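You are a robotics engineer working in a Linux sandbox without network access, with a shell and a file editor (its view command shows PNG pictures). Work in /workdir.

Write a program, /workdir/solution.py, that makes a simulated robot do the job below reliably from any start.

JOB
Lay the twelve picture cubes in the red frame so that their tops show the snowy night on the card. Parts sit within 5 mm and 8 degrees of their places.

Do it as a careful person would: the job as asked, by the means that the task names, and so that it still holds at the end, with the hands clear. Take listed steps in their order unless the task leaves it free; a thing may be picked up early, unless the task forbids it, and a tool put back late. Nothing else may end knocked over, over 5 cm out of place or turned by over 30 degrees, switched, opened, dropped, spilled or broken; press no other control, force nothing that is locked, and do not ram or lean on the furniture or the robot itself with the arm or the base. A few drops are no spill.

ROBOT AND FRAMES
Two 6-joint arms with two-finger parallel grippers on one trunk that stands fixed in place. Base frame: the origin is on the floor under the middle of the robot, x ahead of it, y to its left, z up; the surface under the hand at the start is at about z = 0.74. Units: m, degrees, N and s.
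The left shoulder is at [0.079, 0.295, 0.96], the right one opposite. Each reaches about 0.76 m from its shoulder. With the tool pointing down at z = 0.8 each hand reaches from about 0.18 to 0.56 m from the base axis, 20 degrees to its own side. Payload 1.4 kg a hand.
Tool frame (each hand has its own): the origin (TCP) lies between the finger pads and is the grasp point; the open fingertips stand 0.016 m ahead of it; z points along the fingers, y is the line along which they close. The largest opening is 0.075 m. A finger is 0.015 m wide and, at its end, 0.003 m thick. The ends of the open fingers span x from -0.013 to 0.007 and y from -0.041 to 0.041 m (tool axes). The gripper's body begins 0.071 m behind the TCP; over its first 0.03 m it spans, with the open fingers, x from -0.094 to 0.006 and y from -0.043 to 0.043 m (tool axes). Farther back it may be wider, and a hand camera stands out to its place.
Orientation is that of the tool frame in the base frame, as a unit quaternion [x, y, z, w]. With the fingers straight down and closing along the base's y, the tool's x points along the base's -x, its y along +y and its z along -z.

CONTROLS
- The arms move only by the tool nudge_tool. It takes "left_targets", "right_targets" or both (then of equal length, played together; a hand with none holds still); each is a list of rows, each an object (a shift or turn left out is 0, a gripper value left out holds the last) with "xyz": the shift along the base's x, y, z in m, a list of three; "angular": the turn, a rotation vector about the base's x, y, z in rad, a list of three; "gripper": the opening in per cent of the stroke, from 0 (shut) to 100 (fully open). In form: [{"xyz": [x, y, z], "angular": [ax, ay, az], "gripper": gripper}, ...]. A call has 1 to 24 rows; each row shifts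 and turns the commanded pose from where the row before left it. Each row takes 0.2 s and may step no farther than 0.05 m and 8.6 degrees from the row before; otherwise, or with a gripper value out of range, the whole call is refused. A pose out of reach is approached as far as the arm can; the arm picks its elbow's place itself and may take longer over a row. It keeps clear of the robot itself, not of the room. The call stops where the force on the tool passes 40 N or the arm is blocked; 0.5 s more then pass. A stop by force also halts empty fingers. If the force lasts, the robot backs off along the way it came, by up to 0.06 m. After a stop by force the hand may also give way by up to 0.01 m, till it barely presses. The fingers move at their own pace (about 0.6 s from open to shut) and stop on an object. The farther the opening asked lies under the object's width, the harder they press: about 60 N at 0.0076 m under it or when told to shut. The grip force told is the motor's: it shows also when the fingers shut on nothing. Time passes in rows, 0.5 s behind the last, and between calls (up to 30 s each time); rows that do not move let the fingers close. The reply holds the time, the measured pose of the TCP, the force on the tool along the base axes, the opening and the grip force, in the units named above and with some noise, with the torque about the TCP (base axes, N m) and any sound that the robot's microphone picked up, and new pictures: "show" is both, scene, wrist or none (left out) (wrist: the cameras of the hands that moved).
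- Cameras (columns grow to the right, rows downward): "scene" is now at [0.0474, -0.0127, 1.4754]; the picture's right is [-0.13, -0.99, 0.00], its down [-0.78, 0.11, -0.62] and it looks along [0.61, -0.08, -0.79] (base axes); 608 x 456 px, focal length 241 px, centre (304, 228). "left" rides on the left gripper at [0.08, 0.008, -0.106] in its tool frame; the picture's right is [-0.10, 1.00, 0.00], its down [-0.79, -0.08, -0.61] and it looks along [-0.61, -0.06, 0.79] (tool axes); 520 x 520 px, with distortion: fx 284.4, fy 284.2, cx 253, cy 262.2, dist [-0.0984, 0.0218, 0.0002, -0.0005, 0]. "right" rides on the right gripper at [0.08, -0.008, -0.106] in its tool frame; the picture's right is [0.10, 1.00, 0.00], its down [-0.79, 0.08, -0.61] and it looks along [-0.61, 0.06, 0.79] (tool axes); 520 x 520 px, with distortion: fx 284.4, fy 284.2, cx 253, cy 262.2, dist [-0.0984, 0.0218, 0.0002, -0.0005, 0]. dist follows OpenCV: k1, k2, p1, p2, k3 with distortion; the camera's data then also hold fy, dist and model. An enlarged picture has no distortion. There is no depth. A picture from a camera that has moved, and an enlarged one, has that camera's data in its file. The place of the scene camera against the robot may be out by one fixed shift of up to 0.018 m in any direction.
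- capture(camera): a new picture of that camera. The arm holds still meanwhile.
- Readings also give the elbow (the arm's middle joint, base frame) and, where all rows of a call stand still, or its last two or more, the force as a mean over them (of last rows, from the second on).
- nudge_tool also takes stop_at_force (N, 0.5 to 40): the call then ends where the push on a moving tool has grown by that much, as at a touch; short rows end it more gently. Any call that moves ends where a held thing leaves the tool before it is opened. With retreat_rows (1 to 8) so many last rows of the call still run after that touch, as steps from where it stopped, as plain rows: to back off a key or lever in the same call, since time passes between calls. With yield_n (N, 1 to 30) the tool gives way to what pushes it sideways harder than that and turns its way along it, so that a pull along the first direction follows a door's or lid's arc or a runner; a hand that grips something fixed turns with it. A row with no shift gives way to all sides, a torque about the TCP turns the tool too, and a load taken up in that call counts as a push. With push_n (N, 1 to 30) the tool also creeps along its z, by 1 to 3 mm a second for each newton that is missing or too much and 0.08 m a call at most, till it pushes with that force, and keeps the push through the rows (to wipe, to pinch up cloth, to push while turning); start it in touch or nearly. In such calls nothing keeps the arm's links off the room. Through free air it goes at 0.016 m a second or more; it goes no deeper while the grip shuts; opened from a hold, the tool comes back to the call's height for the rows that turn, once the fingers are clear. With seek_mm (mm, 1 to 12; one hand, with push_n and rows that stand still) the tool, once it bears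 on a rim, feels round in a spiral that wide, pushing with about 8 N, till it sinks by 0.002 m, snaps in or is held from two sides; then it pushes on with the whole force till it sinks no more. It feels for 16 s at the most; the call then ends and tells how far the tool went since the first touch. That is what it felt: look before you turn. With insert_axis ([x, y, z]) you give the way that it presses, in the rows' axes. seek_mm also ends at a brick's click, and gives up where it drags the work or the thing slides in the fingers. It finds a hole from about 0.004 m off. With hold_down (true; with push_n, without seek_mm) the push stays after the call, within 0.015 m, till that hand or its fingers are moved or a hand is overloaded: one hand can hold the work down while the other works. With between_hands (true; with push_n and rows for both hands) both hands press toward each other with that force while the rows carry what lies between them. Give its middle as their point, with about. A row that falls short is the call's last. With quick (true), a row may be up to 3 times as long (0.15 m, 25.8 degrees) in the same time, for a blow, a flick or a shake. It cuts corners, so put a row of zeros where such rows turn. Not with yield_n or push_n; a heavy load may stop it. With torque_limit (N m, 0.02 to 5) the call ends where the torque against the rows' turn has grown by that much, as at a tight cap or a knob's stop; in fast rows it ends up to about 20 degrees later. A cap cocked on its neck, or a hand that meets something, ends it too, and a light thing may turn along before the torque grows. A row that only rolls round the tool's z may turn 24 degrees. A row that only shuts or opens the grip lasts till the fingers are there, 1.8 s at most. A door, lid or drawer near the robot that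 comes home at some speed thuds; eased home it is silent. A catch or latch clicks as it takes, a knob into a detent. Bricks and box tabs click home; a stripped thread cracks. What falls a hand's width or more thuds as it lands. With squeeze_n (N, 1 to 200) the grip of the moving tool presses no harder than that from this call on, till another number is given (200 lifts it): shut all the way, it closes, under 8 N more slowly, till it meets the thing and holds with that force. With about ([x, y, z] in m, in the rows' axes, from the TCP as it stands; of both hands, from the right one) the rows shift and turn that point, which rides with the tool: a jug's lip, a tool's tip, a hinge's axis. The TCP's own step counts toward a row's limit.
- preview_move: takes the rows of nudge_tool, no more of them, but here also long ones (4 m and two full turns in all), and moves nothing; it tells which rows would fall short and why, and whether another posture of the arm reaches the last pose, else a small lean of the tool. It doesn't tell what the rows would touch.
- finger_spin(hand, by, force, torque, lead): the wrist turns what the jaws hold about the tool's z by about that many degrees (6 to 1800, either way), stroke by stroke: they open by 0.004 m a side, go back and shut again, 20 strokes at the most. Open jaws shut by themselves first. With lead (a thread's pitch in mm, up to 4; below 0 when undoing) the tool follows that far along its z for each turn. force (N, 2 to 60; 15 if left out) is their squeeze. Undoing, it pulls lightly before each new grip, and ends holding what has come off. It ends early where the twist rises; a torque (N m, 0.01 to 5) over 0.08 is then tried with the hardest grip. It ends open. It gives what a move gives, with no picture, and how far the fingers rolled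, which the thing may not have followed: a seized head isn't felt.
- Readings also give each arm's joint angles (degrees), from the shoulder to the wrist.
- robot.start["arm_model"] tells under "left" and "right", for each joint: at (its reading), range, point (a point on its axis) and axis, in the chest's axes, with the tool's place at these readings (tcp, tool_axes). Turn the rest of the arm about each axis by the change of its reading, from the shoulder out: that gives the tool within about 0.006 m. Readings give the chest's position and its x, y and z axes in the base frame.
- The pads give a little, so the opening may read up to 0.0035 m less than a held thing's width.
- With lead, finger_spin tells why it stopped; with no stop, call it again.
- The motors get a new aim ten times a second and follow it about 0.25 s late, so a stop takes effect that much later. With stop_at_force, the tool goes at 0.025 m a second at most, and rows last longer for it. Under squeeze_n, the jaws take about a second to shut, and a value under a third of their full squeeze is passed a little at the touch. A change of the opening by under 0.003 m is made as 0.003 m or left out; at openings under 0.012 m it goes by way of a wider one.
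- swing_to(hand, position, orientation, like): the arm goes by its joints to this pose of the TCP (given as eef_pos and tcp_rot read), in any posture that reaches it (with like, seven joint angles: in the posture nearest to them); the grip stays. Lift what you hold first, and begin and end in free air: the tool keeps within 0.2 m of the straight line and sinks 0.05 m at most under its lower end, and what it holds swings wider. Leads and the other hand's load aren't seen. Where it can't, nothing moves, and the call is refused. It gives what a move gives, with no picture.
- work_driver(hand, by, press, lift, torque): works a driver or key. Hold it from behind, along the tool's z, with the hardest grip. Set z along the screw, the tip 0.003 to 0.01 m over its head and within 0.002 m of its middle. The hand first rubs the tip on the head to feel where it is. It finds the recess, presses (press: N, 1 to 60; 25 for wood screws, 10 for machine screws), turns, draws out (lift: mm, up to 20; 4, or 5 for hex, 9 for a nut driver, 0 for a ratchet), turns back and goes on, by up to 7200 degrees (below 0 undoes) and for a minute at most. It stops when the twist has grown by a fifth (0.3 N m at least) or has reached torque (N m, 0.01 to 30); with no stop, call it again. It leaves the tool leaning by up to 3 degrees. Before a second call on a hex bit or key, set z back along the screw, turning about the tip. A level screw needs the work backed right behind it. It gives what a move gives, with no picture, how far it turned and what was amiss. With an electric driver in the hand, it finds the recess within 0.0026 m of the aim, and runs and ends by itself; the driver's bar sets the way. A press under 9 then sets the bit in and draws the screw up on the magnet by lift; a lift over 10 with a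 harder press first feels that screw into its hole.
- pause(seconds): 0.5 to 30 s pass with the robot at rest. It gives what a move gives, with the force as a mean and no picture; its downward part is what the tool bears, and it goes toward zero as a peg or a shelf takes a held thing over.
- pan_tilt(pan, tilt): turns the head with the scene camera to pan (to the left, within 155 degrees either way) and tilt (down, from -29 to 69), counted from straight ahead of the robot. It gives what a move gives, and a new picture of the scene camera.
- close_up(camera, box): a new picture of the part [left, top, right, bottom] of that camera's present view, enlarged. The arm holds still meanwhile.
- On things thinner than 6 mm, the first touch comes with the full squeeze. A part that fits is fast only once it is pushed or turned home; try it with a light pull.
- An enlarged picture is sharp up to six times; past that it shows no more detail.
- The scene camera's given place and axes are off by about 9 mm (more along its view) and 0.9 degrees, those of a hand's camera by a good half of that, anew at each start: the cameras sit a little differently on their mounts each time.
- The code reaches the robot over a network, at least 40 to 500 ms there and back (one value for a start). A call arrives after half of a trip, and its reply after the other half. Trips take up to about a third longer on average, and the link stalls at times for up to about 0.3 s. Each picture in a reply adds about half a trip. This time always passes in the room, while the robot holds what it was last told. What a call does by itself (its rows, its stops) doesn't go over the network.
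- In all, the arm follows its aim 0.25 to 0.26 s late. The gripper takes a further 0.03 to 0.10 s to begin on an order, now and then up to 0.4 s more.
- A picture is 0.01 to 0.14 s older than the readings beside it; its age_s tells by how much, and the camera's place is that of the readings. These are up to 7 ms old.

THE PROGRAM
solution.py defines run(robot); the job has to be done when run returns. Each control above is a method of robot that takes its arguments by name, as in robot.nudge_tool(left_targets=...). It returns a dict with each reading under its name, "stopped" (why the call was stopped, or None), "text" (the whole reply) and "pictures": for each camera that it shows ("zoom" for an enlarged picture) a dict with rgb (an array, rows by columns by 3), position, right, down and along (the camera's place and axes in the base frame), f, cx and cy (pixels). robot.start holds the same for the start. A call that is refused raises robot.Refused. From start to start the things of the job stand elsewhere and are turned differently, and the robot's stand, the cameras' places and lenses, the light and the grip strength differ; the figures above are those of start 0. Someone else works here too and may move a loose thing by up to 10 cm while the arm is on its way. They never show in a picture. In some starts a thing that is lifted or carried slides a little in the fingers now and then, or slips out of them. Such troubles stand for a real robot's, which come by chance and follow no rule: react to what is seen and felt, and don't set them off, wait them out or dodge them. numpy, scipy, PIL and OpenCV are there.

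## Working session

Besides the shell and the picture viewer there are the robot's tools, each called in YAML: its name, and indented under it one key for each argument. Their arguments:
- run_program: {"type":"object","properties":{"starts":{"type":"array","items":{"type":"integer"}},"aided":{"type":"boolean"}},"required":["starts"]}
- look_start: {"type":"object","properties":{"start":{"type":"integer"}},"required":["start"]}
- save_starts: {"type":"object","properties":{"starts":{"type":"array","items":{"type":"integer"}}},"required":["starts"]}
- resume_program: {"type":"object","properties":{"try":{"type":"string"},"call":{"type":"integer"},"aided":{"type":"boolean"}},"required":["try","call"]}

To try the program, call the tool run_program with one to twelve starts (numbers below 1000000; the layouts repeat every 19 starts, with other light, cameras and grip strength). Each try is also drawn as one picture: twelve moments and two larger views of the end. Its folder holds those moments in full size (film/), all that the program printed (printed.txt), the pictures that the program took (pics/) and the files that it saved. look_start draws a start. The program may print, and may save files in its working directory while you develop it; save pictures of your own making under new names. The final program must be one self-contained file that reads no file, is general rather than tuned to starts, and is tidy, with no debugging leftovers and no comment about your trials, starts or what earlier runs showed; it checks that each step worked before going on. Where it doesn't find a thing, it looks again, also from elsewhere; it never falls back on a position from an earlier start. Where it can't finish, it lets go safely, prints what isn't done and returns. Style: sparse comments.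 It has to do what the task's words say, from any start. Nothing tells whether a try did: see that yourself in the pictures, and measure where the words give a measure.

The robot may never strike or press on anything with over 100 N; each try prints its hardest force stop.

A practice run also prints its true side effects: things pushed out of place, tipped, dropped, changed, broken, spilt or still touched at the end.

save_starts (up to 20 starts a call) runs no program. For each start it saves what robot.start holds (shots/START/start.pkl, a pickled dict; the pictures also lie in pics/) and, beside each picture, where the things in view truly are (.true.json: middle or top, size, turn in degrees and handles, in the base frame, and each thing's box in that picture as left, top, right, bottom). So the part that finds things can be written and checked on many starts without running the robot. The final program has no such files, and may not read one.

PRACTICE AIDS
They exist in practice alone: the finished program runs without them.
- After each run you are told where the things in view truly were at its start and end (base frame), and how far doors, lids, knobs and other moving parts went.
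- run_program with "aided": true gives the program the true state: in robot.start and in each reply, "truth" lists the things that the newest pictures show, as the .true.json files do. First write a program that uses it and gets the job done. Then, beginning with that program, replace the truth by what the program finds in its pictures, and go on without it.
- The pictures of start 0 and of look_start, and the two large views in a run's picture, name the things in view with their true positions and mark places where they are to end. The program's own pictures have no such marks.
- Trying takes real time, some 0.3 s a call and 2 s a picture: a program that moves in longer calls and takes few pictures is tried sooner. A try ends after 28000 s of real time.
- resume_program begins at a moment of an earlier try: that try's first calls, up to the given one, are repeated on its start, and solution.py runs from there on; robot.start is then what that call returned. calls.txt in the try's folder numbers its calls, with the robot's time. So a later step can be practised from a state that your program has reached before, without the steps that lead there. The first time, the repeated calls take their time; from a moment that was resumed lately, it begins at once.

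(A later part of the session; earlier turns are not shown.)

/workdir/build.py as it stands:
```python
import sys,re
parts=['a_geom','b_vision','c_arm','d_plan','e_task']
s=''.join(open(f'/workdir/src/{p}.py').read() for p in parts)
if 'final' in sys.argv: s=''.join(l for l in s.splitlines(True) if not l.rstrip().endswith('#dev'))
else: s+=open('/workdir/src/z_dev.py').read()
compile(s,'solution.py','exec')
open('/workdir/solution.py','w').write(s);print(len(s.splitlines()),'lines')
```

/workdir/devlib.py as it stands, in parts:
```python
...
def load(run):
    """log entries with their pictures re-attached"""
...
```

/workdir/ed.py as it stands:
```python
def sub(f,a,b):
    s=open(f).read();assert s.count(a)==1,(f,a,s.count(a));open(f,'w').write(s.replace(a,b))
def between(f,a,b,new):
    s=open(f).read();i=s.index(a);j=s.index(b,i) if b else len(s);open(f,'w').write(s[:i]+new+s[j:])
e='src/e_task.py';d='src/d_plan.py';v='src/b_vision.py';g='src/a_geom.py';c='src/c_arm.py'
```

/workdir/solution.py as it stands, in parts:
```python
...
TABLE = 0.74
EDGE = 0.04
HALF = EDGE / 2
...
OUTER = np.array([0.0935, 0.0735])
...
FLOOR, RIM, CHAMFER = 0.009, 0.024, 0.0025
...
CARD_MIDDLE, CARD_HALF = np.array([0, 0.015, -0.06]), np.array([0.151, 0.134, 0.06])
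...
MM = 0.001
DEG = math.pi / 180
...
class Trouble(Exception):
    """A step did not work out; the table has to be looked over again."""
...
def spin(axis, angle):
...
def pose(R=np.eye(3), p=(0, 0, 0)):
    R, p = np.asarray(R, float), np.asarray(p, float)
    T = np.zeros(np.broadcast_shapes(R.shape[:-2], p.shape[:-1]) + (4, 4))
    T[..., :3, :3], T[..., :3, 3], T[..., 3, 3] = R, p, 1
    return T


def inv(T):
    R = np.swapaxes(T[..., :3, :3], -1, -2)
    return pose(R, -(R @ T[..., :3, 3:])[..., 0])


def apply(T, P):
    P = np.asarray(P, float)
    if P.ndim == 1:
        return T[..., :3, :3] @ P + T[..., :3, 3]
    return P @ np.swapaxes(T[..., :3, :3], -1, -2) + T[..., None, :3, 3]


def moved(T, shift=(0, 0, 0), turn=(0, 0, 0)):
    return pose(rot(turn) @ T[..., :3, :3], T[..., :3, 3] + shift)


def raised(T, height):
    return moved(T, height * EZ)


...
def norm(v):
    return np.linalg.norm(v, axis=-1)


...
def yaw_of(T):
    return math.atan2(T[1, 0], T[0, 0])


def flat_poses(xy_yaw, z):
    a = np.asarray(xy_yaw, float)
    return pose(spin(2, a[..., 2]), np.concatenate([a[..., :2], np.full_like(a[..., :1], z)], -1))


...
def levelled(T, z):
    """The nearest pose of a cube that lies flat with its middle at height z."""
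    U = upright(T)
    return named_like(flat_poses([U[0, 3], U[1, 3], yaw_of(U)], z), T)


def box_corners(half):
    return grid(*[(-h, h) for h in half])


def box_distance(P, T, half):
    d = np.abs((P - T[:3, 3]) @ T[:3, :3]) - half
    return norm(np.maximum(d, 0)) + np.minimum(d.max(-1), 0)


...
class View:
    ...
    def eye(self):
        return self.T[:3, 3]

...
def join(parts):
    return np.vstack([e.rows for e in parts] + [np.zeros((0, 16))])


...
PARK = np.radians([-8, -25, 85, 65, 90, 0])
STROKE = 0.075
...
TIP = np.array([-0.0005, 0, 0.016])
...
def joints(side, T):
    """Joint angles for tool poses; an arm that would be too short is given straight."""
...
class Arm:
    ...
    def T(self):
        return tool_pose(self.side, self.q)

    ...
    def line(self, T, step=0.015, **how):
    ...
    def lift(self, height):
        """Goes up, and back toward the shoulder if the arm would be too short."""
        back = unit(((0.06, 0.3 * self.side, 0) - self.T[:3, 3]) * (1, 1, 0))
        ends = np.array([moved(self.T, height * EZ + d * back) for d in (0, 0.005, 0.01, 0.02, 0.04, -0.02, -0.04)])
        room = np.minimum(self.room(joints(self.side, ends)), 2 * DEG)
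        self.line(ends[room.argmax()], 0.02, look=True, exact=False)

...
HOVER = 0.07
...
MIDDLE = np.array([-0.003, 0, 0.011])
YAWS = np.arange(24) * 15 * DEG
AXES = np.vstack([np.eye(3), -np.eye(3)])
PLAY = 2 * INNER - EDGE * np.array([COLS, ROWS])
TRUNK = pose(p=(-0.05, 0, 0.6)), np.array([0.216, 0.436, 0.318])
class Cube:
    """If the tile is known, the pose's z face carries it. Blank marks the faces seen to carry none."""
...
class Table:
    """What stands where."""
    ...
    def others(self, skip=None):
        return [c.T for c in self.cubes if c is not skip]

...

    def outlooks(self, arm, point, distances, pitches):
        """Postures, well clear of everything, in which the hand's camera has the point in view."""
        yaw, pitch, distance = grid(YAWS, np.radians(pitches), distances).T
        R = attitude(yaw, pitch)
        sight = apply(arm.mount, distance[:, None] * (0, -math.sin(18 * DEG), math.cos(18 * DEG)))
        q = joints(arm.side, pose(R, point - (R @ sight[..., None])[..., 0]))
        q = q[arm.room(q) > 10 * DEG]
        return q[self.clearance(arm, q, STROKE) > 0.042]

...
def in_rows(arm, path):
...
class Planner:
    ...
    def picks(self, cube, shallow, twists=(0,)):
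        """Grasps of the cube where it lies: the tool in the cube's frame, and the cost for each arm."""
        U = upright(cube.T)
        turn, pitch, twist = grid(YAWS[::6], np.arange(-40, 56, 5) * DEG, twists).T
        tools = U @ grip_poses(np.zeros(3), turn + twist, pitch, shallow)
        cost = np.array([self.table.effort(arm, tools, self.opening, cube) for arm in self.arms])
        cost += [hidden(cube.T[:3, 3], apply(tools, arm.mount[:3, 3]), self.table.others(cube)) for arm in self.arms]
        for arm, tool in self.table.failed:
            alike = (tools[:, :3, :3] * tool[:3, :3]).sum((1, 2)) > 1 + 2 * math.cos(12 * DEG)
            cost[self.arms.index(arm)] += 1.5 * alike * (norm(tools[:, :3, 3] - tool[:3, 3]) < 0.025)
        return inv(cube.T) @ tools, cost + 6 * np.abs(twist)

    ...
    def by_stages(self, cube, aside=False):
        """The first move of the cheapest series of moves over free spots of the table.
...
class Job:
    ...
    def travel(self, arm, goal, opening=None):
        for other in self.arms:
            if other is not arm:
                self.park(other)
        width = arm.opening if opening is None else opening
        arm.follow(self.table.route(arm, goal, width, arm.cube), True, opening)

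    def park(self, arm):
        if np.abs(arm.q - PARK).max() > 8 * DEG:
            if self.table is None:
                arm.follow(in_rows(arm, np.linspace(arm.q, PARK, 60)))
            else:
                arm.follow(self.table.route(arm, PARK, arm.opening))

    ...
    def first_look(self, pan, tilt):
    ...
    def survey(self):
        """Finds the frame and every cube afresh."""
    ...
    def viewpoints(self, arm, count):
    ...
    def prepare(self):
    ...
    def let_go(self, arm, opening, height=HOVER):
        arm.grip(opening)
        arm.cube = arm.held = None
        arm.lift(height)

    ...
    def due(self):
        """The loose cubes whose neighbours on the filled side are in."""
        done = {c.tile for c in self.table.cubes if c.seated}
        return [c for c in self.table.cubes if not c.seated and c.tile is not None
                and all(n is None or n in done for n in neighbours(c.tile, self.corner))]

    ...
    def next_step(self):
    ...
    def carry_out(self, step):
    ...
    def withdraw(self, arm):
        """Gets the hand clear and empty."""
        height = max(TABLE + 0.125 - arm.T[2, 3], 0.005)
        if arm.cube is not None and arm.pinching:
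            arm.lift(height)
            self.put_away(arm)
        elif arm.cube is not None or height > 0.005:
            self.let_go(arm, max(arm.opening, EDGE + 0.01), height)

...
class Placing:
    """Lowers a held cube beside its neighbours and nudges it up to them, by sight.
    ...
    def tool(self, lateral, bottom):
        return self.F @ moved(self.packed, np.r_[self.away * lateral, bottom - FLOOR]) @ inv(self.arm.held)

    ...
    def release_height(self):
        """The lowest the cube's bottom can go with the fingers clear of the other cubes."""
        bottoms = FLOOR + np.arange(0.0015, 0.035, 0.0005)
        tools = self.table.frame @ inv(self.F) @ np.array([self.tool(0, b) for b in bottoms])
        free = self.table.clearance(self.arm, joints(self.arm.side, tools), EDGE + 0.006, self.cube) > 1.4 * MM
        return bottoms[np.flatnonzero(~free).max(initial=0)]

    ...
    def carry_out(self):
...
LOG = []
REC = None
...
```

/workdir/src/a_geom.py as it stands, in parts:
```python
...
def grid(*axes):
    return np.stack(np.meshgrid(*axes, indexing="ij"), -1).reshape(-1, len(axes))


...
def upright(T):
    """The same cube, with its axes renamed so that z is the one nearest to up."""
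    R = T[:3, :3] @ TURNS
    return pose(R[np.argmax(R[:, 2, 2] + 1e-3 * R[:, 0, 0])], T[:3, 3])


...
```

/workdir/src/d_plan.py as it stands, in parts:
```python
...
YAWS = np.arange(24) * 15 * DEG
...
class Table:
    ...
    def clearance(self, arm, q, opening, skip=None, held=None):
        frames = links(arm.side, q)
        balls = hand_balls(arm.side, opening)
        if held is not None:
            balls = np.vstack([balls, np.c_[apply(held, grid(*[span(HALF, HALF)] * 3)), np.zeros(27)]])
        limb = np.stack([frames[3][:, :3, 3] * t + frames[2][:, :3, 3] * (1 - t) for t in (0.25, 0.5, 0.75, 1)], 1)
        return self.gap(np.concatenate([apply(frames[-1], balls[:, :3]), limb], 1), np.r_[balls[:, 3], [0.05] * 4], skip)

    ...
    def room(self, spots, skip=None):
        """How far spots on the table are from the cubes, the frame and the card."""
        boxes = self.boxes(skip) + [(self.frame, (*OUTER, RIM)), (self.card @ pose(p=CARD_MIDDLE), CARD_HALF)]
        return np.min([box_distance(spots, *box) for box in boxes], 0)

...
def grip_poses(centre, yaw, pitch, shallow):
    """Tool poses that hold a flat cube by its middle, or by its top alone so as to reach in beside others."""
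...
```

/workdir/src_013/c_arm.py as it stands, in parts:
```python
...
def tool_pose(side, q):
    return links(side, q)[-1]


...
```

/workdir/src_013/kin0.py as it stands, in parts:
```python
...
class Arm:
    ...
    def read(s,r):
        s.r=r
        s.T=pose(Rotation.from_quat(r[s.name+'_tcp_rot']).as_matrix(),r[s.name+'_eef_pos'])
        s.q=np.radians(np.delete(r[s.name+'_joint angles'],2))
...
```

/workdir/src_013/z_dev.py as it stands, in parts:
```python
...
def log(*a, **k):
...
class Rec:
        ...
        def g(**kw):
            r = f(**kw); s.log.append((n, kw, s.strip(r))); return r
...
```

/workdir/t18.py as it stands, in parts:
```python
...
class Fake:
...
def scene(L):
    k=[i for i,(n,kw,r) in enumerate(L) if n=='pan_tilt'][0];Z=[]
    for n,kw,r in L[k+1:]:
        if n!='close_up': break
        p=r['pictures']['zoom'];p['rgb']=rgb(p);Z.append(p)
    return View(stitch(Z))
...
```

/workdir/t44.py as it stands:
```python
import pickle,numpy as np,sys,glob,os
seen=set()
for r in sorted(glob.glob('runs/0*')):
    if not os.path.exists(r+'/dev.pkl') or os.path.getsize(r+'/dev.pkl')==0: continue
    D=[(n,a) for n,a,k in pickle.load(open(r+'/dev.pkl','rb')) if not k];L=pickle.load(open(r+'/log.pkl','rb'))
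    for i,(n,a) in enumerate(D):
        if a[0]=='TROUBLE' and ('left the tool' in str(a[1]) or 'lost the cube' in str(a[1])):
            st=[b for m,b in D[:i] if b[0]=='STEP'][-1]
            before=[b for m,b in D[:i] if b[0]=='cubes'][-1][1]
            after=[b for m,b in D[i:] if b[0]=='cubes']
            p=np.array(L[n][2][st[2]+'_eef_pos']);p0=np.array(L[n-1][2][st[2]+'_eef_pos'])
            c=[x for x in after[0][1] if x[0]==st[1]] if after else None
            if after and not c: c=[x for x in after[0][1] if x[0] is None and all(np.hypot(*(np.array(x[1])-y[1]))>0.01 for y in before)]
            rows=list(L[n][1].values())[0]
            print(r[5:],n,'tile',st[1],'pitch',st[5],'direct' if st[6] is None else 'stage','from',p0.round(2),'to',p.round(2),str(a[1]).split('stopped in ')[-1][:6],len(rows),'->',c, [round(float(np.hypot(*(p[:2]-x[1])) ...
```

```bash
cd /workdir && python3 - <<'E'
s=open('t44.py').read()
s=s.replace("    D=[(n,a)","    try: D=[(n,a)").replace("'rb'))\n    for i","'rb'))\n    except EOFError: continue\n    for i")
open('t44.py','w').write(s)
E
python3 t44.py 2>&1 | cut -c1-220
```

```text
008_start17 123 tile 5 pitch 20 direct from [ 0.39 -0.06  0.79] to [ 0.39 -0.05  0.86] row 5  5 -> [(5, [0.376, -0.042])] [0.021]
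008_start2 65 tile 2 pitch 30 direct from [ 0.59 -0.07  0.79] to [ 0.59 -0.08  0.86] row 5  5 -> [(2, [0.602, -0.113])] [0.039]
008_start2 336 tile 8 pitch 0 direct from [ 0.36 -0.01  0.79] to [ 0.36 -0.01  0.86] row 5  5 -> [(None, [0.395, 0.037])] [0.054]
009_start101 252 tile 9 pitch 0 direct from [ 0.48 -0.02  0.79] to [ 0.48 -0.02  0.87] row 5  5 -> [(None, [0.557, 0.03])] [0.093]
009_start96 50 tile 10 pitch 0 direct from [ 0.42 -0.23  0.79] to [ 0.42 -0.23  0.86] row 5  5 -> [(10, [0.322, -0.193])] [0.106]
011_start103 108 tile 7 pitch 20 direct from [ 0.44 -0.24  0.79] to [ 0.44 -0.24  0.86] row 5  5 -> [(7, [0.381, -0.288])] [0.073]
011_start107 304 tile 7 pitch 5 direct from [ 0.34 -0.06  0.79] to [ 0.34 -0.06  0.86] row 5  5 -> [(7, [0.376, -0.036])] [0.042]
011_start16 81 tile 9 pitch 5 direct from [0.25 0.34 0.79] to [0.25 0.34 0.86] row 5  5 -> [(None, [0.236, 0.389])] [0.049]
011_start16 157 tile None pitch 25 stage from [0.26 0.24 0.85] to [0.26 0.25 0.84] row 18 24 -> [(None, [0.383, -0.316])] [0.576]
012_start15 69 tile 2 pitch 5 direct from [0.5  0.31 0.85] to [0.45 0.15 0.86] row 6  20 -> [(2, [0.467, 0.123])] [0.031]
012_start15 268 tile 10 pitch 0 direct from [ 0.55 -0.14  0.85] to [ 0.49 -0.06  0.86] row 4  20 -> None []
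013_start17 131 tile 8 pitch 20 direct from [ 0.39 -0.24  0.79] to [ 0.39 -0.24  0.86] row 5  5 -> [(None, [0.395, -0.229])] [0.009]
013_start2 364 tile 8 pitch 0 direct from [0.44 0.04 0.79] to [0.44 0.04 0.86] row 5  5 -> [(8, [0.473, 0.055])] [0.036]
015_start204 66 tile 0 pitch 20 direct from [ 0.35 -0.13  0.79] to [ 0.35 -0.13  0.86] row 5  5 -> [(None, [0.357, -0.186])] [0.057]
015_start205 68 tile 2 pitch 5 direct from [0.5  0.31 0.79] to [0.5  0.31 0.86] row 5  5 -> [(None, [0.523, 0.393])] [0.088]
015_start207 294 tile 7 pitch 20 direct from [ 0.36 -0.28  0.78] to [ 0.36 -0.28  0.86] row 5  5 -> [(7, [0.352, -0.278])] [0.006]
```

```bash
cd /workdir && cat t28.py; python3 t28.py 008 009 011 012 013 015 2>&1 | cut -c1-200 | tail -50; python3 - <<'E'
import json,glob,numpy as np
for s in range(19):
    j=json.load(open(glob.glob(f'/workdir/shots/{s}/pics/*scene*.true.json')[0])) if glob.glob(f'/workdir/shots/{s}/pics/*scene*.true.json') else None
    if j is None: print(s,glob.glob(f'/workdir/shots/{s}/*')); break
    t=j if isinstance(j,list) else j.get('things',j)
    P=np.array([x['middle'] for x in t if 'cube' in x['name'] and 'frame' not in x['name']])
    print(s,len(P),P[:,0].min().round(3),P[:,0].max().round(3),P[:,1].min().round(3),P[:,1].max().round(3))
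E
```

```text
import pickle,numpy as np,sys,glob
for r in sorted(sum([glob.glob(f'runs/{a}*') for a in sys.argv[1:]],[])):
    D=[(n,a) for n,a,k in pickle.load(open(r+'/dev.pkl','rb')) if not k];L=pickle.load(open(r+'/log.pkl','rb'))
    known=[np.array(t['centre']) for t in L[0][2]['truth']];o=[]
    for n,(_,kw,x) in enumerate(L):
        if not x.get('pictures'): continue
        hands=[np.array(x[h+'_eef_pos']) for h in('left','right') if h+'_eef_pos' in x]
        for t in x.get('truth',[]):
            c=np.array(t['centre'])
            if min(np.linalg.norm(c-k) for k in known)>0.02 and c[2]<0.765:
                known.append(c)
                last=[a for m,a in D if m<=n and a[0]=='STEP']
                if last and last[-1][6] is not None and np.linalg.norm(last[-1][6][:2]-c[:2])<0.04: continue
                if len(last)>1 and last[-2][6] is not None and np.linalg.norm(last[-2][6][:2]-c[:2])<0.04: continue
                o.append((n,t['name'][-5:],c[:2].tolist(),round(np.linalg.norm(last[-1][4]-c),2) if last else None))
    print(r[5:],o,[n for n,a in D if a[0]=='TROUBLE'][:3])
008_start13 [] []
008_start17 [(123, ' cube', [0.379, -0.044], np.float64(0.02)), (157, ' cube', [0.429, -0.223], np.float64(0.19))] [123, 190, 190]
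008_start2 [(65, ' cube', [0.61, -0.118], np.float64(0.06))] [65, 336]
008_start28 [] []
008_start5 [(3, ' cube', [0.572, 0.429], None), (64, ' cube', [0.336, -0.121], np.float64(0.1))] [64]
009_start101 [(36, ' cube', [0.515, 0.235], np.float64(0.05)), (252, ' cube', [0.552, 0.048], np.float64(0.12))] [36, 252]
009_start102 [] []
009_start103 [(17, 'frame', [0.441, -0.024], None)] [34, 51, 69]
009_start106 [(261, ' cube', [0.344, 0.011], np.float64(0.06))] [261]
009_start107 [(54, ' cube', [0.639, -0.193], np.float64(0.1))] [54, 310, 329]
009_start112 [(91, ' cube', [0.684, 0.256], np.float64(0.1))] [91]
009_start95 [(141, ' cube', [0.34, -0.243], np.float64(0.08))] [141]
009_start96 [(52, ' cube', [0.328, -0.186], np.float64(0.1))] [50, 81]
009_start98 [(124, ' cube', [0.517, -0.192], np.float64(0.08))] [124]
009_start99 [] [135, 152, 167]
011_start102 [] [152, 153, 154]
011_start103 [(195, ' cube', [0.512, -0.158], np.float64(0.06))] [108, 195]
011_start107 [] [304]
011_start14 [(122, ' cube', [0.324, -0.173], np.float64(0.06))] [122]
011_start15 [(80, ' cube', [0.328, -0.337], np.float64(0.06))] [80]
011_start16 [(81, ' cube', [0.236, 0.376], np.float64(0.03)), (159, ' cube', [0.152, 0.212], np.float64(0.12))] [81, 157]
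011_start18 [] []
011_start99 [] []
012_start0 [(104, ' cube', [0.272, -0.129], None)] []
012_start1 [(99, ' cube', [0.576, -0.001], None)] []
012_start10 [(120, ' cube', [0.302, -0.065], np.float64(0.08)), (246, ' cube', [0.542, 0.026], np.float64(0.55))] [120]
012_start13 [] []
012_start14 [(49, ' cube', [0.352, -0.316], None), (146, ' cube', [0.597, 0.192], None)] [49]
012_start15 [(69, ' cube', [0.456, 0.121], np.float64(0.19)), (87, ' cube', [0.489, 0.029], np.float64(0.1)), (246, ' cube', [0.185, 0.162], np.float64(0.39)), (268, ' cube', [0.433, -0.057], np.float
012_start16 [] []
012_start17 [(127, ' cube', [0.558, -0.314], np.float64(0.43))] []
012_start18 [(186, ' cube', [0.225, -0.104], np.float64(0.14))] []
012_start2 [(129, ' cube', [0.418, -0.019], np.float64(0.12)), (146, ' cube', [0.288, -0.157], np.float64(0.25))] [146]
012_start28 [(129, ' cube', [0.341, 0.093], np.float64(0.32)), (152, ' cube', [0.232, -0.036], np.float64(0.46))] []
012_start5 [(1, ' cube', [0.572, 0.429], None), (94, ' cube', [0.403, 0.38], np.float64(0.42)), (140, ' cube', [0.307, 0.343], np.float64(0.39))] [94]
013_start1 [(208, ' cube', [0.344, 0.371], np.float64(0.07))] [71, 208]
013_start10 [(89, ' cube', [0.411, -0.33], np.float64(0.06))] [89, 123]
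013_start102 [(191, ' cube', [0.493, -0.366], np.float64(0.07))] [68, 148, 191]
013_start13 [(139, ' cube', [0.329, 0.086], np.float64(0.05))] [61, 139, 166]
013_start14 [] [70, 189]
013_start17 [] [69, 131, 251]
013_start18 [(130, ' cube', [0.326, 0.022], np.float64(0.07))] [68, 130, 156]
013_start2 [(364, ' cube', [0.476, 0.055], np.float64(0.05))] [234, 301, 364]
013_start28 [] []
013_start99 [] [195, 344]
Traceback (most recent call last):
  File "/workdir/t28.py", line 4, in <module>
    known=[np.array(t['centre']) for t in L[0][2]['truth']];o=[]
                                          ~~~~~~~^^^^^^^^^
KeyError: 'truth'Traceback (most recent call last):
  File "<stdin>", line 6, in <module>
KeyError: 'middle'
```

```bash
cd /workdir && python3 - <<'E'
import json,glob,numpy as np
for s in range(19):
    fs=glob.glob(f'/workdir/shots/{s}/pics/*scene*.true.json')
    j=json.load(open(fs[0]))
    if s==0: print(str(j)[:500])
    t=j if isinstance(j,list) else j.get('things',j)
    P=np.array([x['centre'] for x in t if x['name']=='picture cube'])
    f=[x for x in t if 'frame' in x['name']];c=[x for x in t if 'card' in x['name']]
    k=[k for k in t[0] if 'turn' in k or 'yaw' in k][0]
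    print(s,len(P),'x',P[:,0].min().round(3),P[:,0].max().round(3),'y',P[:,1].min().round(3),P[:,1].max().round(3),'frame',[(x['centre'][:2],x[k]) for x in f],'card',[(x['centre'][:2],x[k]) for x in c])
E
grep -l "next_step\|by_stages" t*.py
```

```text
{'time_s': 0.0, 'things': [{'name': 'red cube frame', 'centre': [0.394, -0.054, 0.752], 'size': [0.187, 0.147, 0.024], 'yaw': -89.0, 'tilt': 0, 'foot_top_z': [0.74, 0.764], 'box': [273, 254, 336, 306]}, {'name': 'picture cube', 'centre': [0.526, -0.029, 0.76], 'size': [0.04, 0.04, 0.04], 'yaw': 120.0, 'tilt': 0, 'foot_top_z': [0.74, 0.78], 'box': [283, 236, 299, 255]}, {'name': 'picture cube', 'centre': [0.455, -0.434, 0.76], 'size': [0.04, 0.04, 0.04], 'yaw': -73.0, 'tilt': 90, 'foot_top_z': [0
0 12 x 0.386 0.712 y -0.512 0.337 frame [([0.394, -0.054], -89.0)] card []
1 12 x 0.34 0.67 y -0.384 0.313 frame [([0.422, -0.089], -4.0)] card []
2 12 x 0.3 0.595 y -0.526 0.214 frame [([0.473, -0.14], -90.0)] card []
3 12 x 0.231 0.659 y -0.377 0.303 frame [([0.392, -0.102], 124.0)] card []
4 12 x 0.25 0.65 y -0.553 0.366 frame [([0.483, -0.101], 35.0)] card []
5 11 x 0.357 0.64 y -0.392 0.428 frame [([0.352, 0.107], -87.0)] card []
6 12 x 0.337 0.612 y -0.541 0.236 frame [([0.34, -0.195], 165.0)] card [([0.744, -0.225], -73.0)]
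7 12 x 0.315 0.626 y -0.569 0.163 frame [([0.503, -0.201], -176.0)] card []
8 12 x 0.336 0.624 y -0.441 0.37 frame [([0.487, -0.003], -80.0)] card []
9 12 x 0.272 0.64 y -0.356 0.402 frame [([0.405, -0.026], 172.0)] card []
10 12 x 0.262 0.658 y -0.491 0.356 frame [([0.494, -0.129], -102.0)] card []
11 12 x 0.333 0.628 y -0.395 0.489 frame [([0.466, -0.036], -92.0)] card []
12 12 x 0.324 0.705 y -0.346 0.395 frame [([0.489, 0.065], -172.0)] card []
13 12 x 0.207 0.606 y -0.457 0.155 frame [([0.473, -0.09], -90.0)] card []
14 12 x 0.313 0.638 y -0.385 0.259 frame [([0.507, -0.097], 168.0)] card []
15 12 x 0.332 0.612 y -0.402 0.302 frame [([0.34, 0.015], -39.0)] card []
16 12 x 0.247 0.553 y -0.416 0.349 frame [([0.323, 0.086], -179.0)] card [([0.697, -0.072], -84.0)]
17 12 x 0.288 0.752 y -0.443 0.338 frame [([0.542, -0.118], 94.0)] card []
18 12 x 0.229 0.649 y -0.471 0.356 frame [([0.491, -0.11], -87.0)] card []
t18.py
t29.py
```

```bash
cd /workdir && cat t29.py; echo ------; cat t18.py; echo -----; cat replay.py devlib.py
```

```text
"""plan offline on every layout, from the saved truth"""
import time,sys,pickle,glob,solution
from solution import *
from devlib import load,rgb
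from t18 import Fake,scene
seen=set()
for d in sorted(glob.glob('runs/00[89]*')):
    s=int(d.split('start')[1])%19
    if s in seen or (len(sys.argv)>1 and str(s) not in sys.argv): continue
    seen.add(s)
    L=load(d[5:]);f=Fake(L);f.pan_tilt=lambda **k:{'pictures':{'scene':f.start['pictures']['scene']}};job=Job(f);job.photograph=lambda:scene(L)
    job.first_look(0,54);out=[];t0=time.time()
    for c in job.table.cubes:
        if c.tile is None:
            c.tile=(set(range(12))-{c.tile for c in job.table.cubes}).pop();c.T=max((c.T@pose(R) for R in FACES),key=lambda T:-T[1,2]*np.sign(T[1,3])-abs(T[2,2]))
    for _ in range(32):
        st=job.next_step()
        if st is None: break
        c=st.cube
        if st.to is not None or st.cost>1.5: out.append(f"{c.tile}{st.arm.name[0]}{'' if st.to is None else '>'}{st.cost:.1f}")
        if st.to is None: c.T=job.table.frame@cell(c.tile);c.seated=True
        else: c.T=levelled(st.to@inv(st.grasp),TABLE+HALF)
    print(s,[len(job.viewpoints(a,6)) for a in job.arms],' '.join(out),'|',sum(c.seated for c in job.table.cubes),round(time.time()-t0),flush=True)
------
import time,sys
from solution import *
import solution
from devlib import load,rgb
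np.set_printoptions(precision=3,suppress=True,linewidth=200)
solution.log=lambda *a,**k:None
class Fake:
    def __init__(s,L):
        s.start=L[0][2]
        for p in s.start['pictures'].values(): p['rgb']=rgb(p)
def scene(L):
    k=[i for i,(n,kw,r) in enumerate(L) if n=='pan_tilt'][0];Z=[]
    for n,kw,r in L[k+1:]:
        if n!='close_up': break
        p=r['pictures']['zoom'];p['rgb']=rgb(p);Z.append(p)
    return View(stitch(Z))
for s in (2,5,28,10,13,17) if __name__=="__main__" else ():
    L=load(f'005_start{s}');job=Job(Fake(L));job.photograph=lambda:scene(L)
    job.first_look();print('start',s,len(job.table.cubes),job.corner,[len(job.viewpoints(a,6)) for a in job.arms]);out=[];t0=time.time()
    for _ in range(40):
        st=job.next_step()
        if st is None: break
        c=st.cube;out.append(f"{c.tile}{st.arm.name[0]}{'' if st.to is None else '>'}:{st.cost:.1f}/{math.degrees(math.asin(-(c.T@st.grasp)[2,0])):.0f}"+('' if st.to is None else f"/{math.degrees(math.asin(-st.to[2,0])):.0f}"))
        if st.to is None: c.T=job.table.frame@cell(c.tile);c.seated=True
        else: c.T=levelled(st.to@inv(st.grasp),TABLE+HALF)
    print(' '.join(out),'|',sum(c.seated for c in job.table.cubes),round(time.time()-t0))
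-----
"""replays a run's replies into a module"""
import pickle,numpy as np
from devlib import load,rgb
class End(BaseException): pass
class Replay:
    class Refused(Exception): pass
    def __init__(s,run,stop=None):
        s.L=load(run);s.k=0;s.stop=stop;s.start=s.fill(s.L[0][2])
    def fill(s,r):
        return {**r,'pictures':{c:dict(p,rgb=rgb(p)) for c,p in r.get('pictures',{}).items()}}
    def __getattr__(s,n):
        def g(**kw):
            s.k+=1
            if s.k>=len(s.L) or s.k==s.stop: raise End()
            assert s.L[s.k][0]==n,(s.k,n,s.L[s.k][0])
            return s.fill(s.L[s.k][2])
        return g
import pickle,glob,json,os,cv2,numpy as np
def load(run):
    """log entries with their pictures re-attached"""
    L=pickle.load(open(f'runs/{run}/log.pkl','rb'))
    files={}
    for f in sorted(glob.glob(f'runs/{run}/pics/*.png')):
        files.setdefault(os.path.basename(f)[:-4].split('_')[1],[]).append(f)
    for k in files: files[k].sort(key=lambda f:int(os.path.basename(f).split('_')[0]))
    idx={k:0 for k in files}
    for n,kw,r in L:
        for c,p in r.get('pictures',{}).items():
            p['file']=files[c][idx[c]];idx[c]+=1
    return L
def rgb(p):
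    if 'rgb' not in p: return cv2.imread(p['file'])[...,::-1].copy()
    return p['rgb']
```

```bash
cd /workdir && cat > t45.py <<'E'
"""collect frame, card, outline and cubes of every layout"""
import pickle,glob
from solution import *
from devlib import load
from t18 import Fake,scene
out={}
for d in sorted(glob.glob('runs/00[89]*')):
    s=int(d.split('start')[1])%19
    if s in out: continue
    L=load(d[5:]);f=Fake(L);f.pan_tilt=lambda **k:{'pictures':{'scene':f.start['pictures']['scene']}};job=Job(f);job.photograph=lambda:scene(L)
    job.first_look(0,54);t=job.table;out[s]=(t.frame,t.card,t.outline,[(c.T,c.tile) for c in t.cubes])
    P=np.array([c.T[:3,3] for c in t.cubes]);D=norm(P[:,None]-P)+np.eye(len(P))
    print(s,t.frame[:2,3].round(2),'card',t.card[:3,3].round(2),round(math.degrees(yaw_of(t.card))),'up',sum(c.tile is not None and c.T[2,2]>.9 for c in t.cubes),'mind',D.min().round(3),'toframe',box_distance(P,t.frame,(*OUTER,RIM)).min().round(3),'tocard',box_distance(P,t.card@pose(p=CARD_MIDDLE),CARD_HALF).min().round(3),t.outline.min(0).round(2),t.outline.max(0).round(2),flush=True)
pickle.dump(out,open('layouts.pkl','wb'))
E
python3 build.py && python3 t45.py
```

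```text
1904 lines
10 [ 0.51 -0.12] card [ 0.72 -0.09  0.85] -98 up 9 mind 0.085 toframe 0.072 tocard 0.112 [ 0.16 -0.68] [0.97 0.52]
13 [ 0.48 -0.08] card [ 0.71 -0.1   0.85] -90 up 9 mind 0.074 toframe 0.043 tocard 0.053 [ 0.16 -0.67] [0.96 0.53]
17 [ 0.53 -0.14] card [ 0.75 -0.08  0.85] -103 up 9 mind 0.08 toframe 0.062 tocard 0.074 [ 0.15 -0.67] [0.99 0.55]
2 [ 0.46 -0.14] card [ 0.71 -0.08  0.85] -97 up 9 mind 0.07 toframe 0.049 tocard 0.072 [ 0.15 -0.75] [0.95 0.47]
9 [ 0.41 -0.02] card [0.76 0.05 0.84] -84 up 9 mind 0.075 toframe 0.067 tocard 0.073 [ 0.18 -0.58] [0.99 0.62]
5 [0.33 0.09] card [0.71 0.09 0.85] -89 up 9 mind 0.08 toframe 0.083 tocard 0.109 [ 0.16 -0.61] [0.94 0.59]
6 [ 0.33 -0.2 ] card [ 0.71 -0.25  0.84] -73 up 9 mind 0.07 toframe 0.086 tocard 0.063 [ 0.16 -0.8 ] [0.93 0.4 ]
7 [ 0.52 -0.23] card [ 0.72 -0.14  0.84] -92 up 9 mind 0.075 toframe 0.052 tocard 0.11 [ 0.17 -0.82] [0.96 0.38]
8 [0.53 0.  ] card [ 0.79 -0.04  0.85] -70 up 9 mind 0.07 toframe 0.052 tocard 0.118 [ 0.17 -0.59] [0.99 0.62]
11 [ 0.47 -0.03] card [0.8  0.08 0.84] -103 up 9 mind 0.101 toframe 0.065 tocard 0.088 [ 0.18 -0.54] [1.   0.66]
12 [0.5  0.06] card [0.8  0.05 0.84] -78 up 9 mind 0.098 toframe 0.056 tocard 0.099 [ 0.19 -0.55] [1.01 0.66]
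0 [ 0.39 -0.04] card [ 0.77 -0.03  0.85] -110 up 9 mind 0.082 toframe 0.059 tocard 0.085 [ 0.17 -0.68] [0.99 0.52]
1 [ 0.42 -0.08] card [ 0.84 -0.11  0.84] -111 up 9 mind 0.077 toframe 0.053 tocard 0.114 [ 0.22 -0.69] [1.05 0.51]
3 [ 0.39 -0.11] card [ 0.73 -0.16  0.84] -65 up 9 mind 0.075 toframe 0.059 tocard 0.148 [ 0.16 -0.7 ] [0.94 0.5 ]
4 [ 0.49 -0.11] card [ 0.7  -0.13  0.84] -93 up 9 mind 0.081 toframe 0.074 tocard 0.125 [ 0.16 -0.7 ] [0.95 0.51]
```

```bash
cd /workdir && cat > t46.py <<'E'
"""planner and routes on made-up layouts, with ideal arms"""
import pickle,sys,time,solution
from solution import *
from devlib import load
from t18 import Fake
solution.log=lambda *a,**k:None
LAY=pickle.load(open('layouts.pkl','rb'));f=Fake(load('015_start200'))
POOL=np.array([T[:2,3]-(0,o[:,1].min()/2+o[:,1].max()/2) for _,_,o,cs in LAY.values() for T,_ in cs])
def make(seed):
    r=np.random.default_rng(seed);_,card,o,_=LAY[r.choice(list(LAY))];s=np.r_[r.uniform(-.015,.015),r.uniform(-.05,.07),0]
    card=moved(card,s);o=o+s[:2];mid=o[:,1].min()/2+o[:,1].max()/2
    while True:
        F=flat_poses([r.uniform(.31,.56),mid+r.uniform(-.1,.13),r.uniform(-np.pi,np.pi)],TABLE)
        if box_distance(apply(F,box_corners((*OUTER,.0))),card@pose(p=CARD_MIDDLE),CARD_HALF).min()>.02: break
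    t=Table(F,card,o);tiles=r.permutation(12)
    while len(t.cubes)<12:
        p=np.r_[POOL[r.integers(len(POOL))]+(0,mid)+r.normal(0,.025,2),TABLE+HALF];dd=min(norm(p[:2]-(.06,.3)),norm(p[:2]-(.06,-.3)))
        if p[0]<.205 or not .19<dd<.7 or box_distance(p,F,(*OUTER,RIM))<.043 or box_distance(p,card@pose(p=CARD_MIDDLE),CARD_HALF)<.05 or any(norm(p-T[:3,3])<.068 for T in t.others()): continue
        k=len(t.cubes);R=spin(2,r.uniform(-np.pi,np.pi))@(np.eye(3) if k<9 else spin(0,np.pi/2)@spin(2,r.integers(4)*np.pi/2) if r.random()<.8 else spin(0,np.pi))
        t.cubes.append(Cube(pose(R,p),int(tiles[k])))
    return t,r
def sim(seed,verbose=False):
    job=Job(f);job.table,r=make(seed);t=job.table;F=t.frame
    job.corner=np.where((F[:3,3]-(0.06,0,TABLE))@F[:3,:2]>0,1,-1);out=[]
    for arm in job.arms:
        arm.bias=np.r_[r.normal(0,.5*DEG,3),r.normal(0,1.8*DEG,3)];arm.read=PARK-arm.bias
        def follow(path,look=False,opening=None,arm=arm,**k):
            arm.read=path[-1]-arm.bias
            if opening is not None: arm.opening=opening
        arm.follow=follow
    try:
        for arm in job.arms:
            for q in job.viewpoints(arm,6): job.travel(arm,q,STROKE)
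        for n in range(45):
            st=job.next_step()
            if st is None: break
            c,arm=st.cube,st.arm
            out.append(f"{c.tile}{arm.name[0]}{'' if st.to is None else '>'}{st.cost:.1f}")
            job.travel(arm,joints(arm.side,raised(c.T@st.grasp,HOVER)),st.opening);arm.line(c.T@st.grasp);arm.opening=EDGE-.001
            arm.cube,arm.held=c,inv(st.grasp);arm.lift(HOVER)
            if st.to is None:
                p=Placing(job,arm);job.travel(arm,joints(arm.side,p.tool(4.5*MM,FLOOR+EDGE+.022)));b=p.release_height();arm.line(p.tool(0,b));c.T=p.F@p.packed;c.seated=True
                if b>.027: out.append(f'HIGH{b*1000:.0f}')
            else:
                job.travel(arm,joints(arm.side,raised(st.to,HOVER)));arm.line(st.to);c.T=levelled(st.to@inv(st.grasp),TABLE+HALF)
            arm.cube=arm.held=None;arm.opening=EDGE+.01;arm.lift(.05 if c.seated else HOVER)
        for arm in job.arms: job.park(arm)
    except Trouble as e: out.append(str(e))
    done=sum(c.seated for c in t.cubes)
    return job,done,out
if __name__=='__main__':
    for seed in range(int(sys.argv[1]),int(sys.argv[2])):
        t0=time.time();job,done,out=sim(seed);F=job.table.frame
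        bad=done<12 or len(out)>28 or any('HIGH' in o or ' ' in o for o in out)
        print(seed,'BAD' if bad else 'ok',done,len(out),F[:2,3].round(2),round(math.degrees(yaw_of(F))),round(time.time()-t0),(' '.join(out[-6:]),[(c.tile,c.T[:2,3].round(2).tolist(),round(c.T[2,2])) for c in job.due()]) if bad else '',flush=True)
E
export OMP_NUM_THREADS=1 OPENBLAS_NUM_THREADS=1; (timeout 560 python3 t46.py 0 100 > v/mc0.txt 2>&1 &  timeout 560 python3 t46.py 100 200 > v/mc1.txt 2>&1; wait); cat v/mc0.txt v/mc1.txt | wc -l; grep -hv " ok " v/mc0.txt v/mc1.txt | cut -c1-260
```

```text
68
26 BAD 8 13 [ 0.49 -0.04] 17 26 ('9r>3.2 9r0.0 8l1.4 5r>2.0 5r0.0 4r0.0', [(3, [0.69, -0.0], 1)])
27 BAD 0 0 [ 0.39 -0.  ] 104 7 ('', [(8, [0.75, -0.35], 1)])
30 BAD 11 18 [ 0.46 -0.03] 132 22 ('11l0.0 7r0.1 1l>4.7 1l>2.6 1r0.0 2r0.0', [(3, [0.74, -0.34], -1)])
110 BAD 10 18 [0.44 0.01] 135 16 ('6r2.3 2l>4.3 2l0.1 7r>5.2 7r>2.6 no free way for the right arm', [(7, [0.47, -0.2], 0)])
```

```bash
cd /workdir && cat > t47.py <<'E'
from t46 import *
for seed in map(int,sys.argv[1:]):
    job,done,out=sim(seed);t=job.table
    for c in job.due():
        U=upright(c.T);print(seed,c.tile,c.T[:3,3].round(3),'yaw',round(math.degrees(yaw_of(U)))%90,'card dist',box_distance(c.T[:3,3],t.card@pose(p=CARD_MIDDLE),CARD_HALF).round(3),'near',np.sort([norm(T[:3,3]-c.T[:3,3]) for T in t.others(c)])[:2].round(3))
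        for arm in job.arms:
            print(' ',arm.name,'dist',norm(c.T[:2,3]-(.06,.3*arm.side)).round(3),'heading',round(math.degrees(math.atan2(c.T[1,3]-.3*arm.side,c.T[0,3]-.06))))
            for sh in (False,True):
                turn,pitch,twist=grid(YAWS[::6],np.arange(-40,71,5)*DEG,np.radians([0,-12,12,-24,24,-36,36])).T
                tools=U@grip_poses(np.zeros(3),turn+twist,pitch,sh);q=joints(arm.side,tools)
                r0,r1=arm.room(q),arm.room(joints(arm.side,raised(tools,HOVER)));g=t.clearance(arm,q,STROKE,c)
                k=np.argsort(-np.minimum(np.minimum(r0,r1)/(4*DEG),g/.003))[:3]
                print('    ',sh,[(round(pitch[i]/DEG),round(twist[i]/DEG),round(r0[i]/DEG,1),round(r1[i]/DEG,1),round(g[i]*1000,1)) for i in k])
    print(out[-1:],[ (a.name,np.degrees(a.q).round(),a.T[:3,3].round(3)) for a in job.arms])
E
OMP_NUM_THREADS=1 python3 t47.py 26 27 30 110 2>&1 | sed 's/np.float64//g'
```

```text
26 3 [ 0.689 -0.001  0.76 ] yaw 12 card dist 0.129 near [0.144 0.144]
  left dist 0.697 heading -26
     False [(55, 36, (8.2), (7.3), (-1.1)), (50, -36, (2.9), (-1.0), (-2.3)), (30, -12, (-5.2), (-5.2), (5.7))]
     True [(60, 36, (12.8), (11.9), (5.1)), (60, 24, (6.5), (4.8), (5.1)), (55, 36, (7.3), (4.6), (18.8))]
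  right dist 0.696 heading 25
     False [(55, 36, (5.3), (3.8), (-1.1)), (30, 0, (-5.0), (-5.0), (6.4)), (35, 0, (-5.0), (-5.0), (0.9))]
     True [(60, 36, (10.7), (9.5), (5.1)), (55, 36, (4.1), (-0.5), (15.9)), (20, -12, (-5.0), (-5.0), (-3.5))]
['4r0.0'] [('left', array([ -8., -25.,  85.,  65.,  90.,   0.]), array([0.32 , 0.336, 1.2  ])), ('right', array([ -8., -25.,  85.,  65.,  90.,   0.]), array([ 0.32 , -0.336,  1.2  ]))]
27 8 [ 0.75  -0.352  0.76 ] yaw 70 card dist 0.069 near [0.173 0.273]
  left dist 0.949 heading -43
     False [(55, 24, (-5.0), (-5.0), (2.8)), (55, 36, (-5.0), (-5.0), (4.4)), (30, -12, (-5.0), (-5.0), (-3.7))]
     True [(10, 0, (-5.0), (-5.0), (-2.0)), (20, -24, (-5.0), (-5.0), (-2.2)), (20, -12, (-5.0), (-5.0), (-2.5))]
  right dist 0.692 heading -4
     False [(55, 12, (12.9), (12.3), (-1.1)), (50, 12, (6.1), (3.7), (-1.1)), (-10, 12, (-5.3), (-5.3), (1.4))]
     True [(60, 12, (16.6), (15.9), (-1.1)), (55, 12, (12.2), (10.4), (-1.2)), (50, 12, (5.0), (-0.5), (-1.2))]
[] [('left', array([ -8., -25.,  85.,  65.,  90.,   0.]), array([0.32 , 0.336, 1.2  ])), ('right', array([ -8., -25.,  85.,  65.,  90.,   0.]), array([ 0.32 , -0.336,  1.2  ]))]
30 3 [ 0.742 -0.345  0.76 ] yaw 58 card dist 0.053 near [0.364 0.366]
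  left dist 0.939 heading -43
     False [(40, 12, (-5.0), (-5.0), (-1.7)), (45, 12, (-5.0), (-5.0), (-2.1)), (45, 24, (-5.0), (-5.0), (-2.5))]
     True [(50, 24, (-5.0), (-5.0), (11.7)), (50, 36, (-5.0), (-5.0), (-2.1)), (55, 36, (-5.0), (-5.0), (3.3))]
  right dist 0.684 heading -4
     False [(55, -36, (9.3), (8.1), (-1.9)), (55, 36, (-5.0), (-5.0), (-3.1)), (20, -36, (-5.0), (-5.0), (1.4))]
     True [(60, -36, (13.5), (12.4), (3.0)), (60, -24, (3.3), (-0.2), (5.1)), (55, -36, (8.5), (5.7), (-1.8))]
['2r0.0'] [('left', array([ -8., -25.,  85.,  65.,  90.,   0.]), array([0.32 , 0.336, 1.2  ])), ('right', array([ -8., -25.,  85.,  65.,  90.,   0.]), array([ 0.32 , -0.336,  1.2  ]))]
110 7 [ 0.47 -0.2   0.76] yaw 15 card dist 0.307 near [0.137 0.165]
  left dist 0.647 heading -51
     False [(45, 24, (17.2), (15.4), (10.1)), (45, 36, (16.3), (14.3), (10.1)), (50, -36, (15.8), (14.3), (9.9))]
     True [(55, 36, (24.3), (23.1), (18.8)), (50, 24, (21.4), (19.6), (17.3)), (50, 36, (20.6), (18.6), (29.7))]
  right dist 0.422 heading 14
     False [(0, 0, (33.1), (26.8), (15.0)), (0, 12, (22.8), (22.8), (15.0)), (0, -24, (30.1), (24.2), (15.0))]
     True [(25, 12, (43.6), (40.6), (30.1)), (25, 0, (43.9), (40.9), (30.1)), (25, -12, (43.7), (40.7), (30.1))]
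['no free way for the right arm'] [('left', array([ -8., -25.,  85.,  65.,  90.,   0.]), array([0.32 , 0.336, 1.2  ])), ('right', array([-4., 53., 74., 66., 57., 67.]), array([ 0.471, -0.204,  0.841]))]
```

```bash
cd /workdir && cat > t48.py <<'E'
from t46 import *
_r=Table.route
def route(self,arm,goal,opening,skip=None):
    try: return _r(self,arm,goal,opening,skip)
    except Trouble:
        print('from',np.degrees(arm.q).round(),'to',np.degrees(goal).round(),tool_pose(arm.side,goal)[:3,3].round(3),'held',arm.held is not None)
        t = np.linspace(0, 1, 161)[:, None]
        for tuck in (0, 0.04, 0.08, 0.14, 0.25, 0.5, 1):
            path = arm.q + (goal - arm.q) * (t if tuck < 0.1 else np.clip(2 * t - 0.5, 0, 1))
            path[:, 1:4] += tuck * np.minimum(1, 4 * np.minimum(t, 1 - t)) * (PARK - path)[:, 1:4]
            gap = self.clearance(arm, path, opening, skip, arm.held);k=gap.argmin()
            print(tuck,gap[0].round(4),gap[-1].round(4),gap.min().round(4),k,tool_pose(arm.side,path[k])[:3,3].round(3))
        print(self.outline.min(0),self.outline.max(0))
        raise
Table.route=route
for seed in map(int,sys.argv[1:]): sim(seed)
E
OMP_NUM_THREADS=1 python3 t48.py 110; python3 - <<'E'
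import pickle,glob,numpy as np
for r in sorted(glob.glob('/workdir/runs/01*')+glob.glob('/workdir/runs/00[89]*')):
    try: D=[(n,a) for n,a,k in pickle.load(open(r+'/dev.pkl','rb')) if not k];L=pickle.load(open(r+'/log.pkl','rb'))
    except Exception: continue
    for i,(n,a) in enumerate(D):
        if a[0]=='lifted' and max(L[n-2][2].get(h+'_opening',0) for h in [[b for m,b in D[:i] if b[0]=='STEP'][-1][2]])>0.068:
            st=[b for m,b in D[:i] if b[0]=='STEP'][-1];print(r[14:],n,st[1:6],D[i+1][1][:5],np.degrees(D[i+1][1][6][3:]).round(1))
        if a[0]=='TROUBLE' and ('no free way' in str(a[1]) or 'close on' in str(a[1])): print(r[14:],n,a[1])
E
```

```text
from [-4. 53. 74. 66. 57. 67.] to [ 67.  44.  88.  12. 127.  39.] [0.34  0.157 0.835] held True
0 0.06 0.0149 -0.018 99 [0.432 0.015 0.79 ]
0.04 0.06 0.0149 -0.0168 86 [ 0.443 -0.015  0.81 ]
0.08 0.06 0.0149 0.0007 77 [ 0.45  -0.035  0.832]
0.14 0.06 0.0149 0.0114 120 [0.337 0.149 0.908]
0.25 0.06 0.0149 0.0107 134 [0.336 0.147 0.919]
0.5 0.06 0.0149 0.0107 147 [0.336 0.147 0.919]
1 0.06 0.0149 0.0109 154 [0.336 0.148 0.913]
[ 0.168 -0.55 ] [0.995 0.652]
009_start112 188 (10, 'right', np.float64(9.46), array([ 0.74729461, -0.27966355,  0.76      ]), 50) ('hold', 10, np.float64(1.0), 0.0, 0.0394) [-0.1  0.8 -0.4]
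009_start99 135 the fingers did not close on the cube
011_start107 240 (6, 'right', np.float64(4.7), array([ 0.71696231, -0.30306804,  0.76      ]), 50) ('hold', 6, np.float64(1.0), 0.0, 0.039) [ 0.2 12.8  0.1]Traceback (most recent call last):
  File "<stdin>", line 6, in <module>
IndexError: list index out of range
```

```bash
cd /workdir && python3 - <<'E'
from ed import *
between(d,'''        t = np.linspace(0, 1, 161)[:, None]
''','''    def outlooks(''','''        t, tight = np.linspace(0, 1, 161)[:, None], []
        for tuck in (0, 0.04, 0.08, 0.14, 0.25, 0.5, 1):
            path = arm.q + (goal - arm.q) * (t if tuck < 0.1 else np.clip(2 * t - 0.5, 0, 1))
            path[:, 1:4] += tuck * np.minimum(1, 4 * np.minimum(t, 1 - t)) * (PARK - path)[:, 1:4]
            gap = self.clearance(arm, path, opening, skip, arm.held)
            if gap.min() >= min(0.018, gap[0] - 2 * MM, gap[-1] - 2 * MM):
                return in_rows(arm, path)
            tight.append((gap.min(), path))
        gap, path = max(tight, key=lambda way: way[0])
        if gap < 5 * MM:
            raise Trouble(f"no free way for the {arm.name} arm")
        return in_rows(arm, path)

''')
sub(d,'''YAWS = np.arange(24) * 15 * DEG
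''','''YAWS = np.arange(24) * 15 * DEG
PITCHES = np.arange(-40, 61, 5) * DEG
''')
sub(d,'''grid(YAWS[::6], np.arange(-40, 56, 5) * DEG, twists).T''','''grid(YAWS[::6], PITCHES, twists).T''')
sub(e,'''self.let_go(arm, max(arm.opening, EDGE + 0.01), height)''','''self.let_go(arm, max(arm.opening, EDGE) + 0.01, height)''')
E
cat > src/x_twist.py <<'E'

def work(self):
    global PITCHES
    self.prepare()
    PITCHES = np.radians([55, 60])
    cubes = sorted(self.table.cubes, key=lambda c: -c.T[0, 3])
    twists = [36, 44, 24, 36, 44, 30, 40]
    for tile in [c.tile for c in cubes if c.tile is not None]:
        if not twists: break
        cube = [c for c in self.table.cubes if c.tile == tile]
        if not cube: continue
        step = Planner(self.table, self.arms, STROKE, (twists[0], -twists[0])).by_stages(cube[0], True)
        if step is None: continue
        tw = twists.pop(0); n = len(REC.log)
        try:
            self.carry_out(step); r = 'ok'
        except Trouble as t:
            r = str(t)[:40]; print(' opening', step.arm.opening)
            for arm in self.arms: self.withdraw(arm)
            self.survey()
        h = [a for m, a, k in LOG if m >= n and a[0] == 'hold']
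        print(tw, 'depth', apply(step.grasp, TIP).round(3), n, r, [(round(a[2], 2), a[4], (a[6] / np.r_[[MM] * 3, [DEG] * 3]).round().tolist()) for a in h[:1]])
Job.work = work
E
python3 build.py; cat src/x_twist.py >> solution.py
```

```text
1909 lines
```

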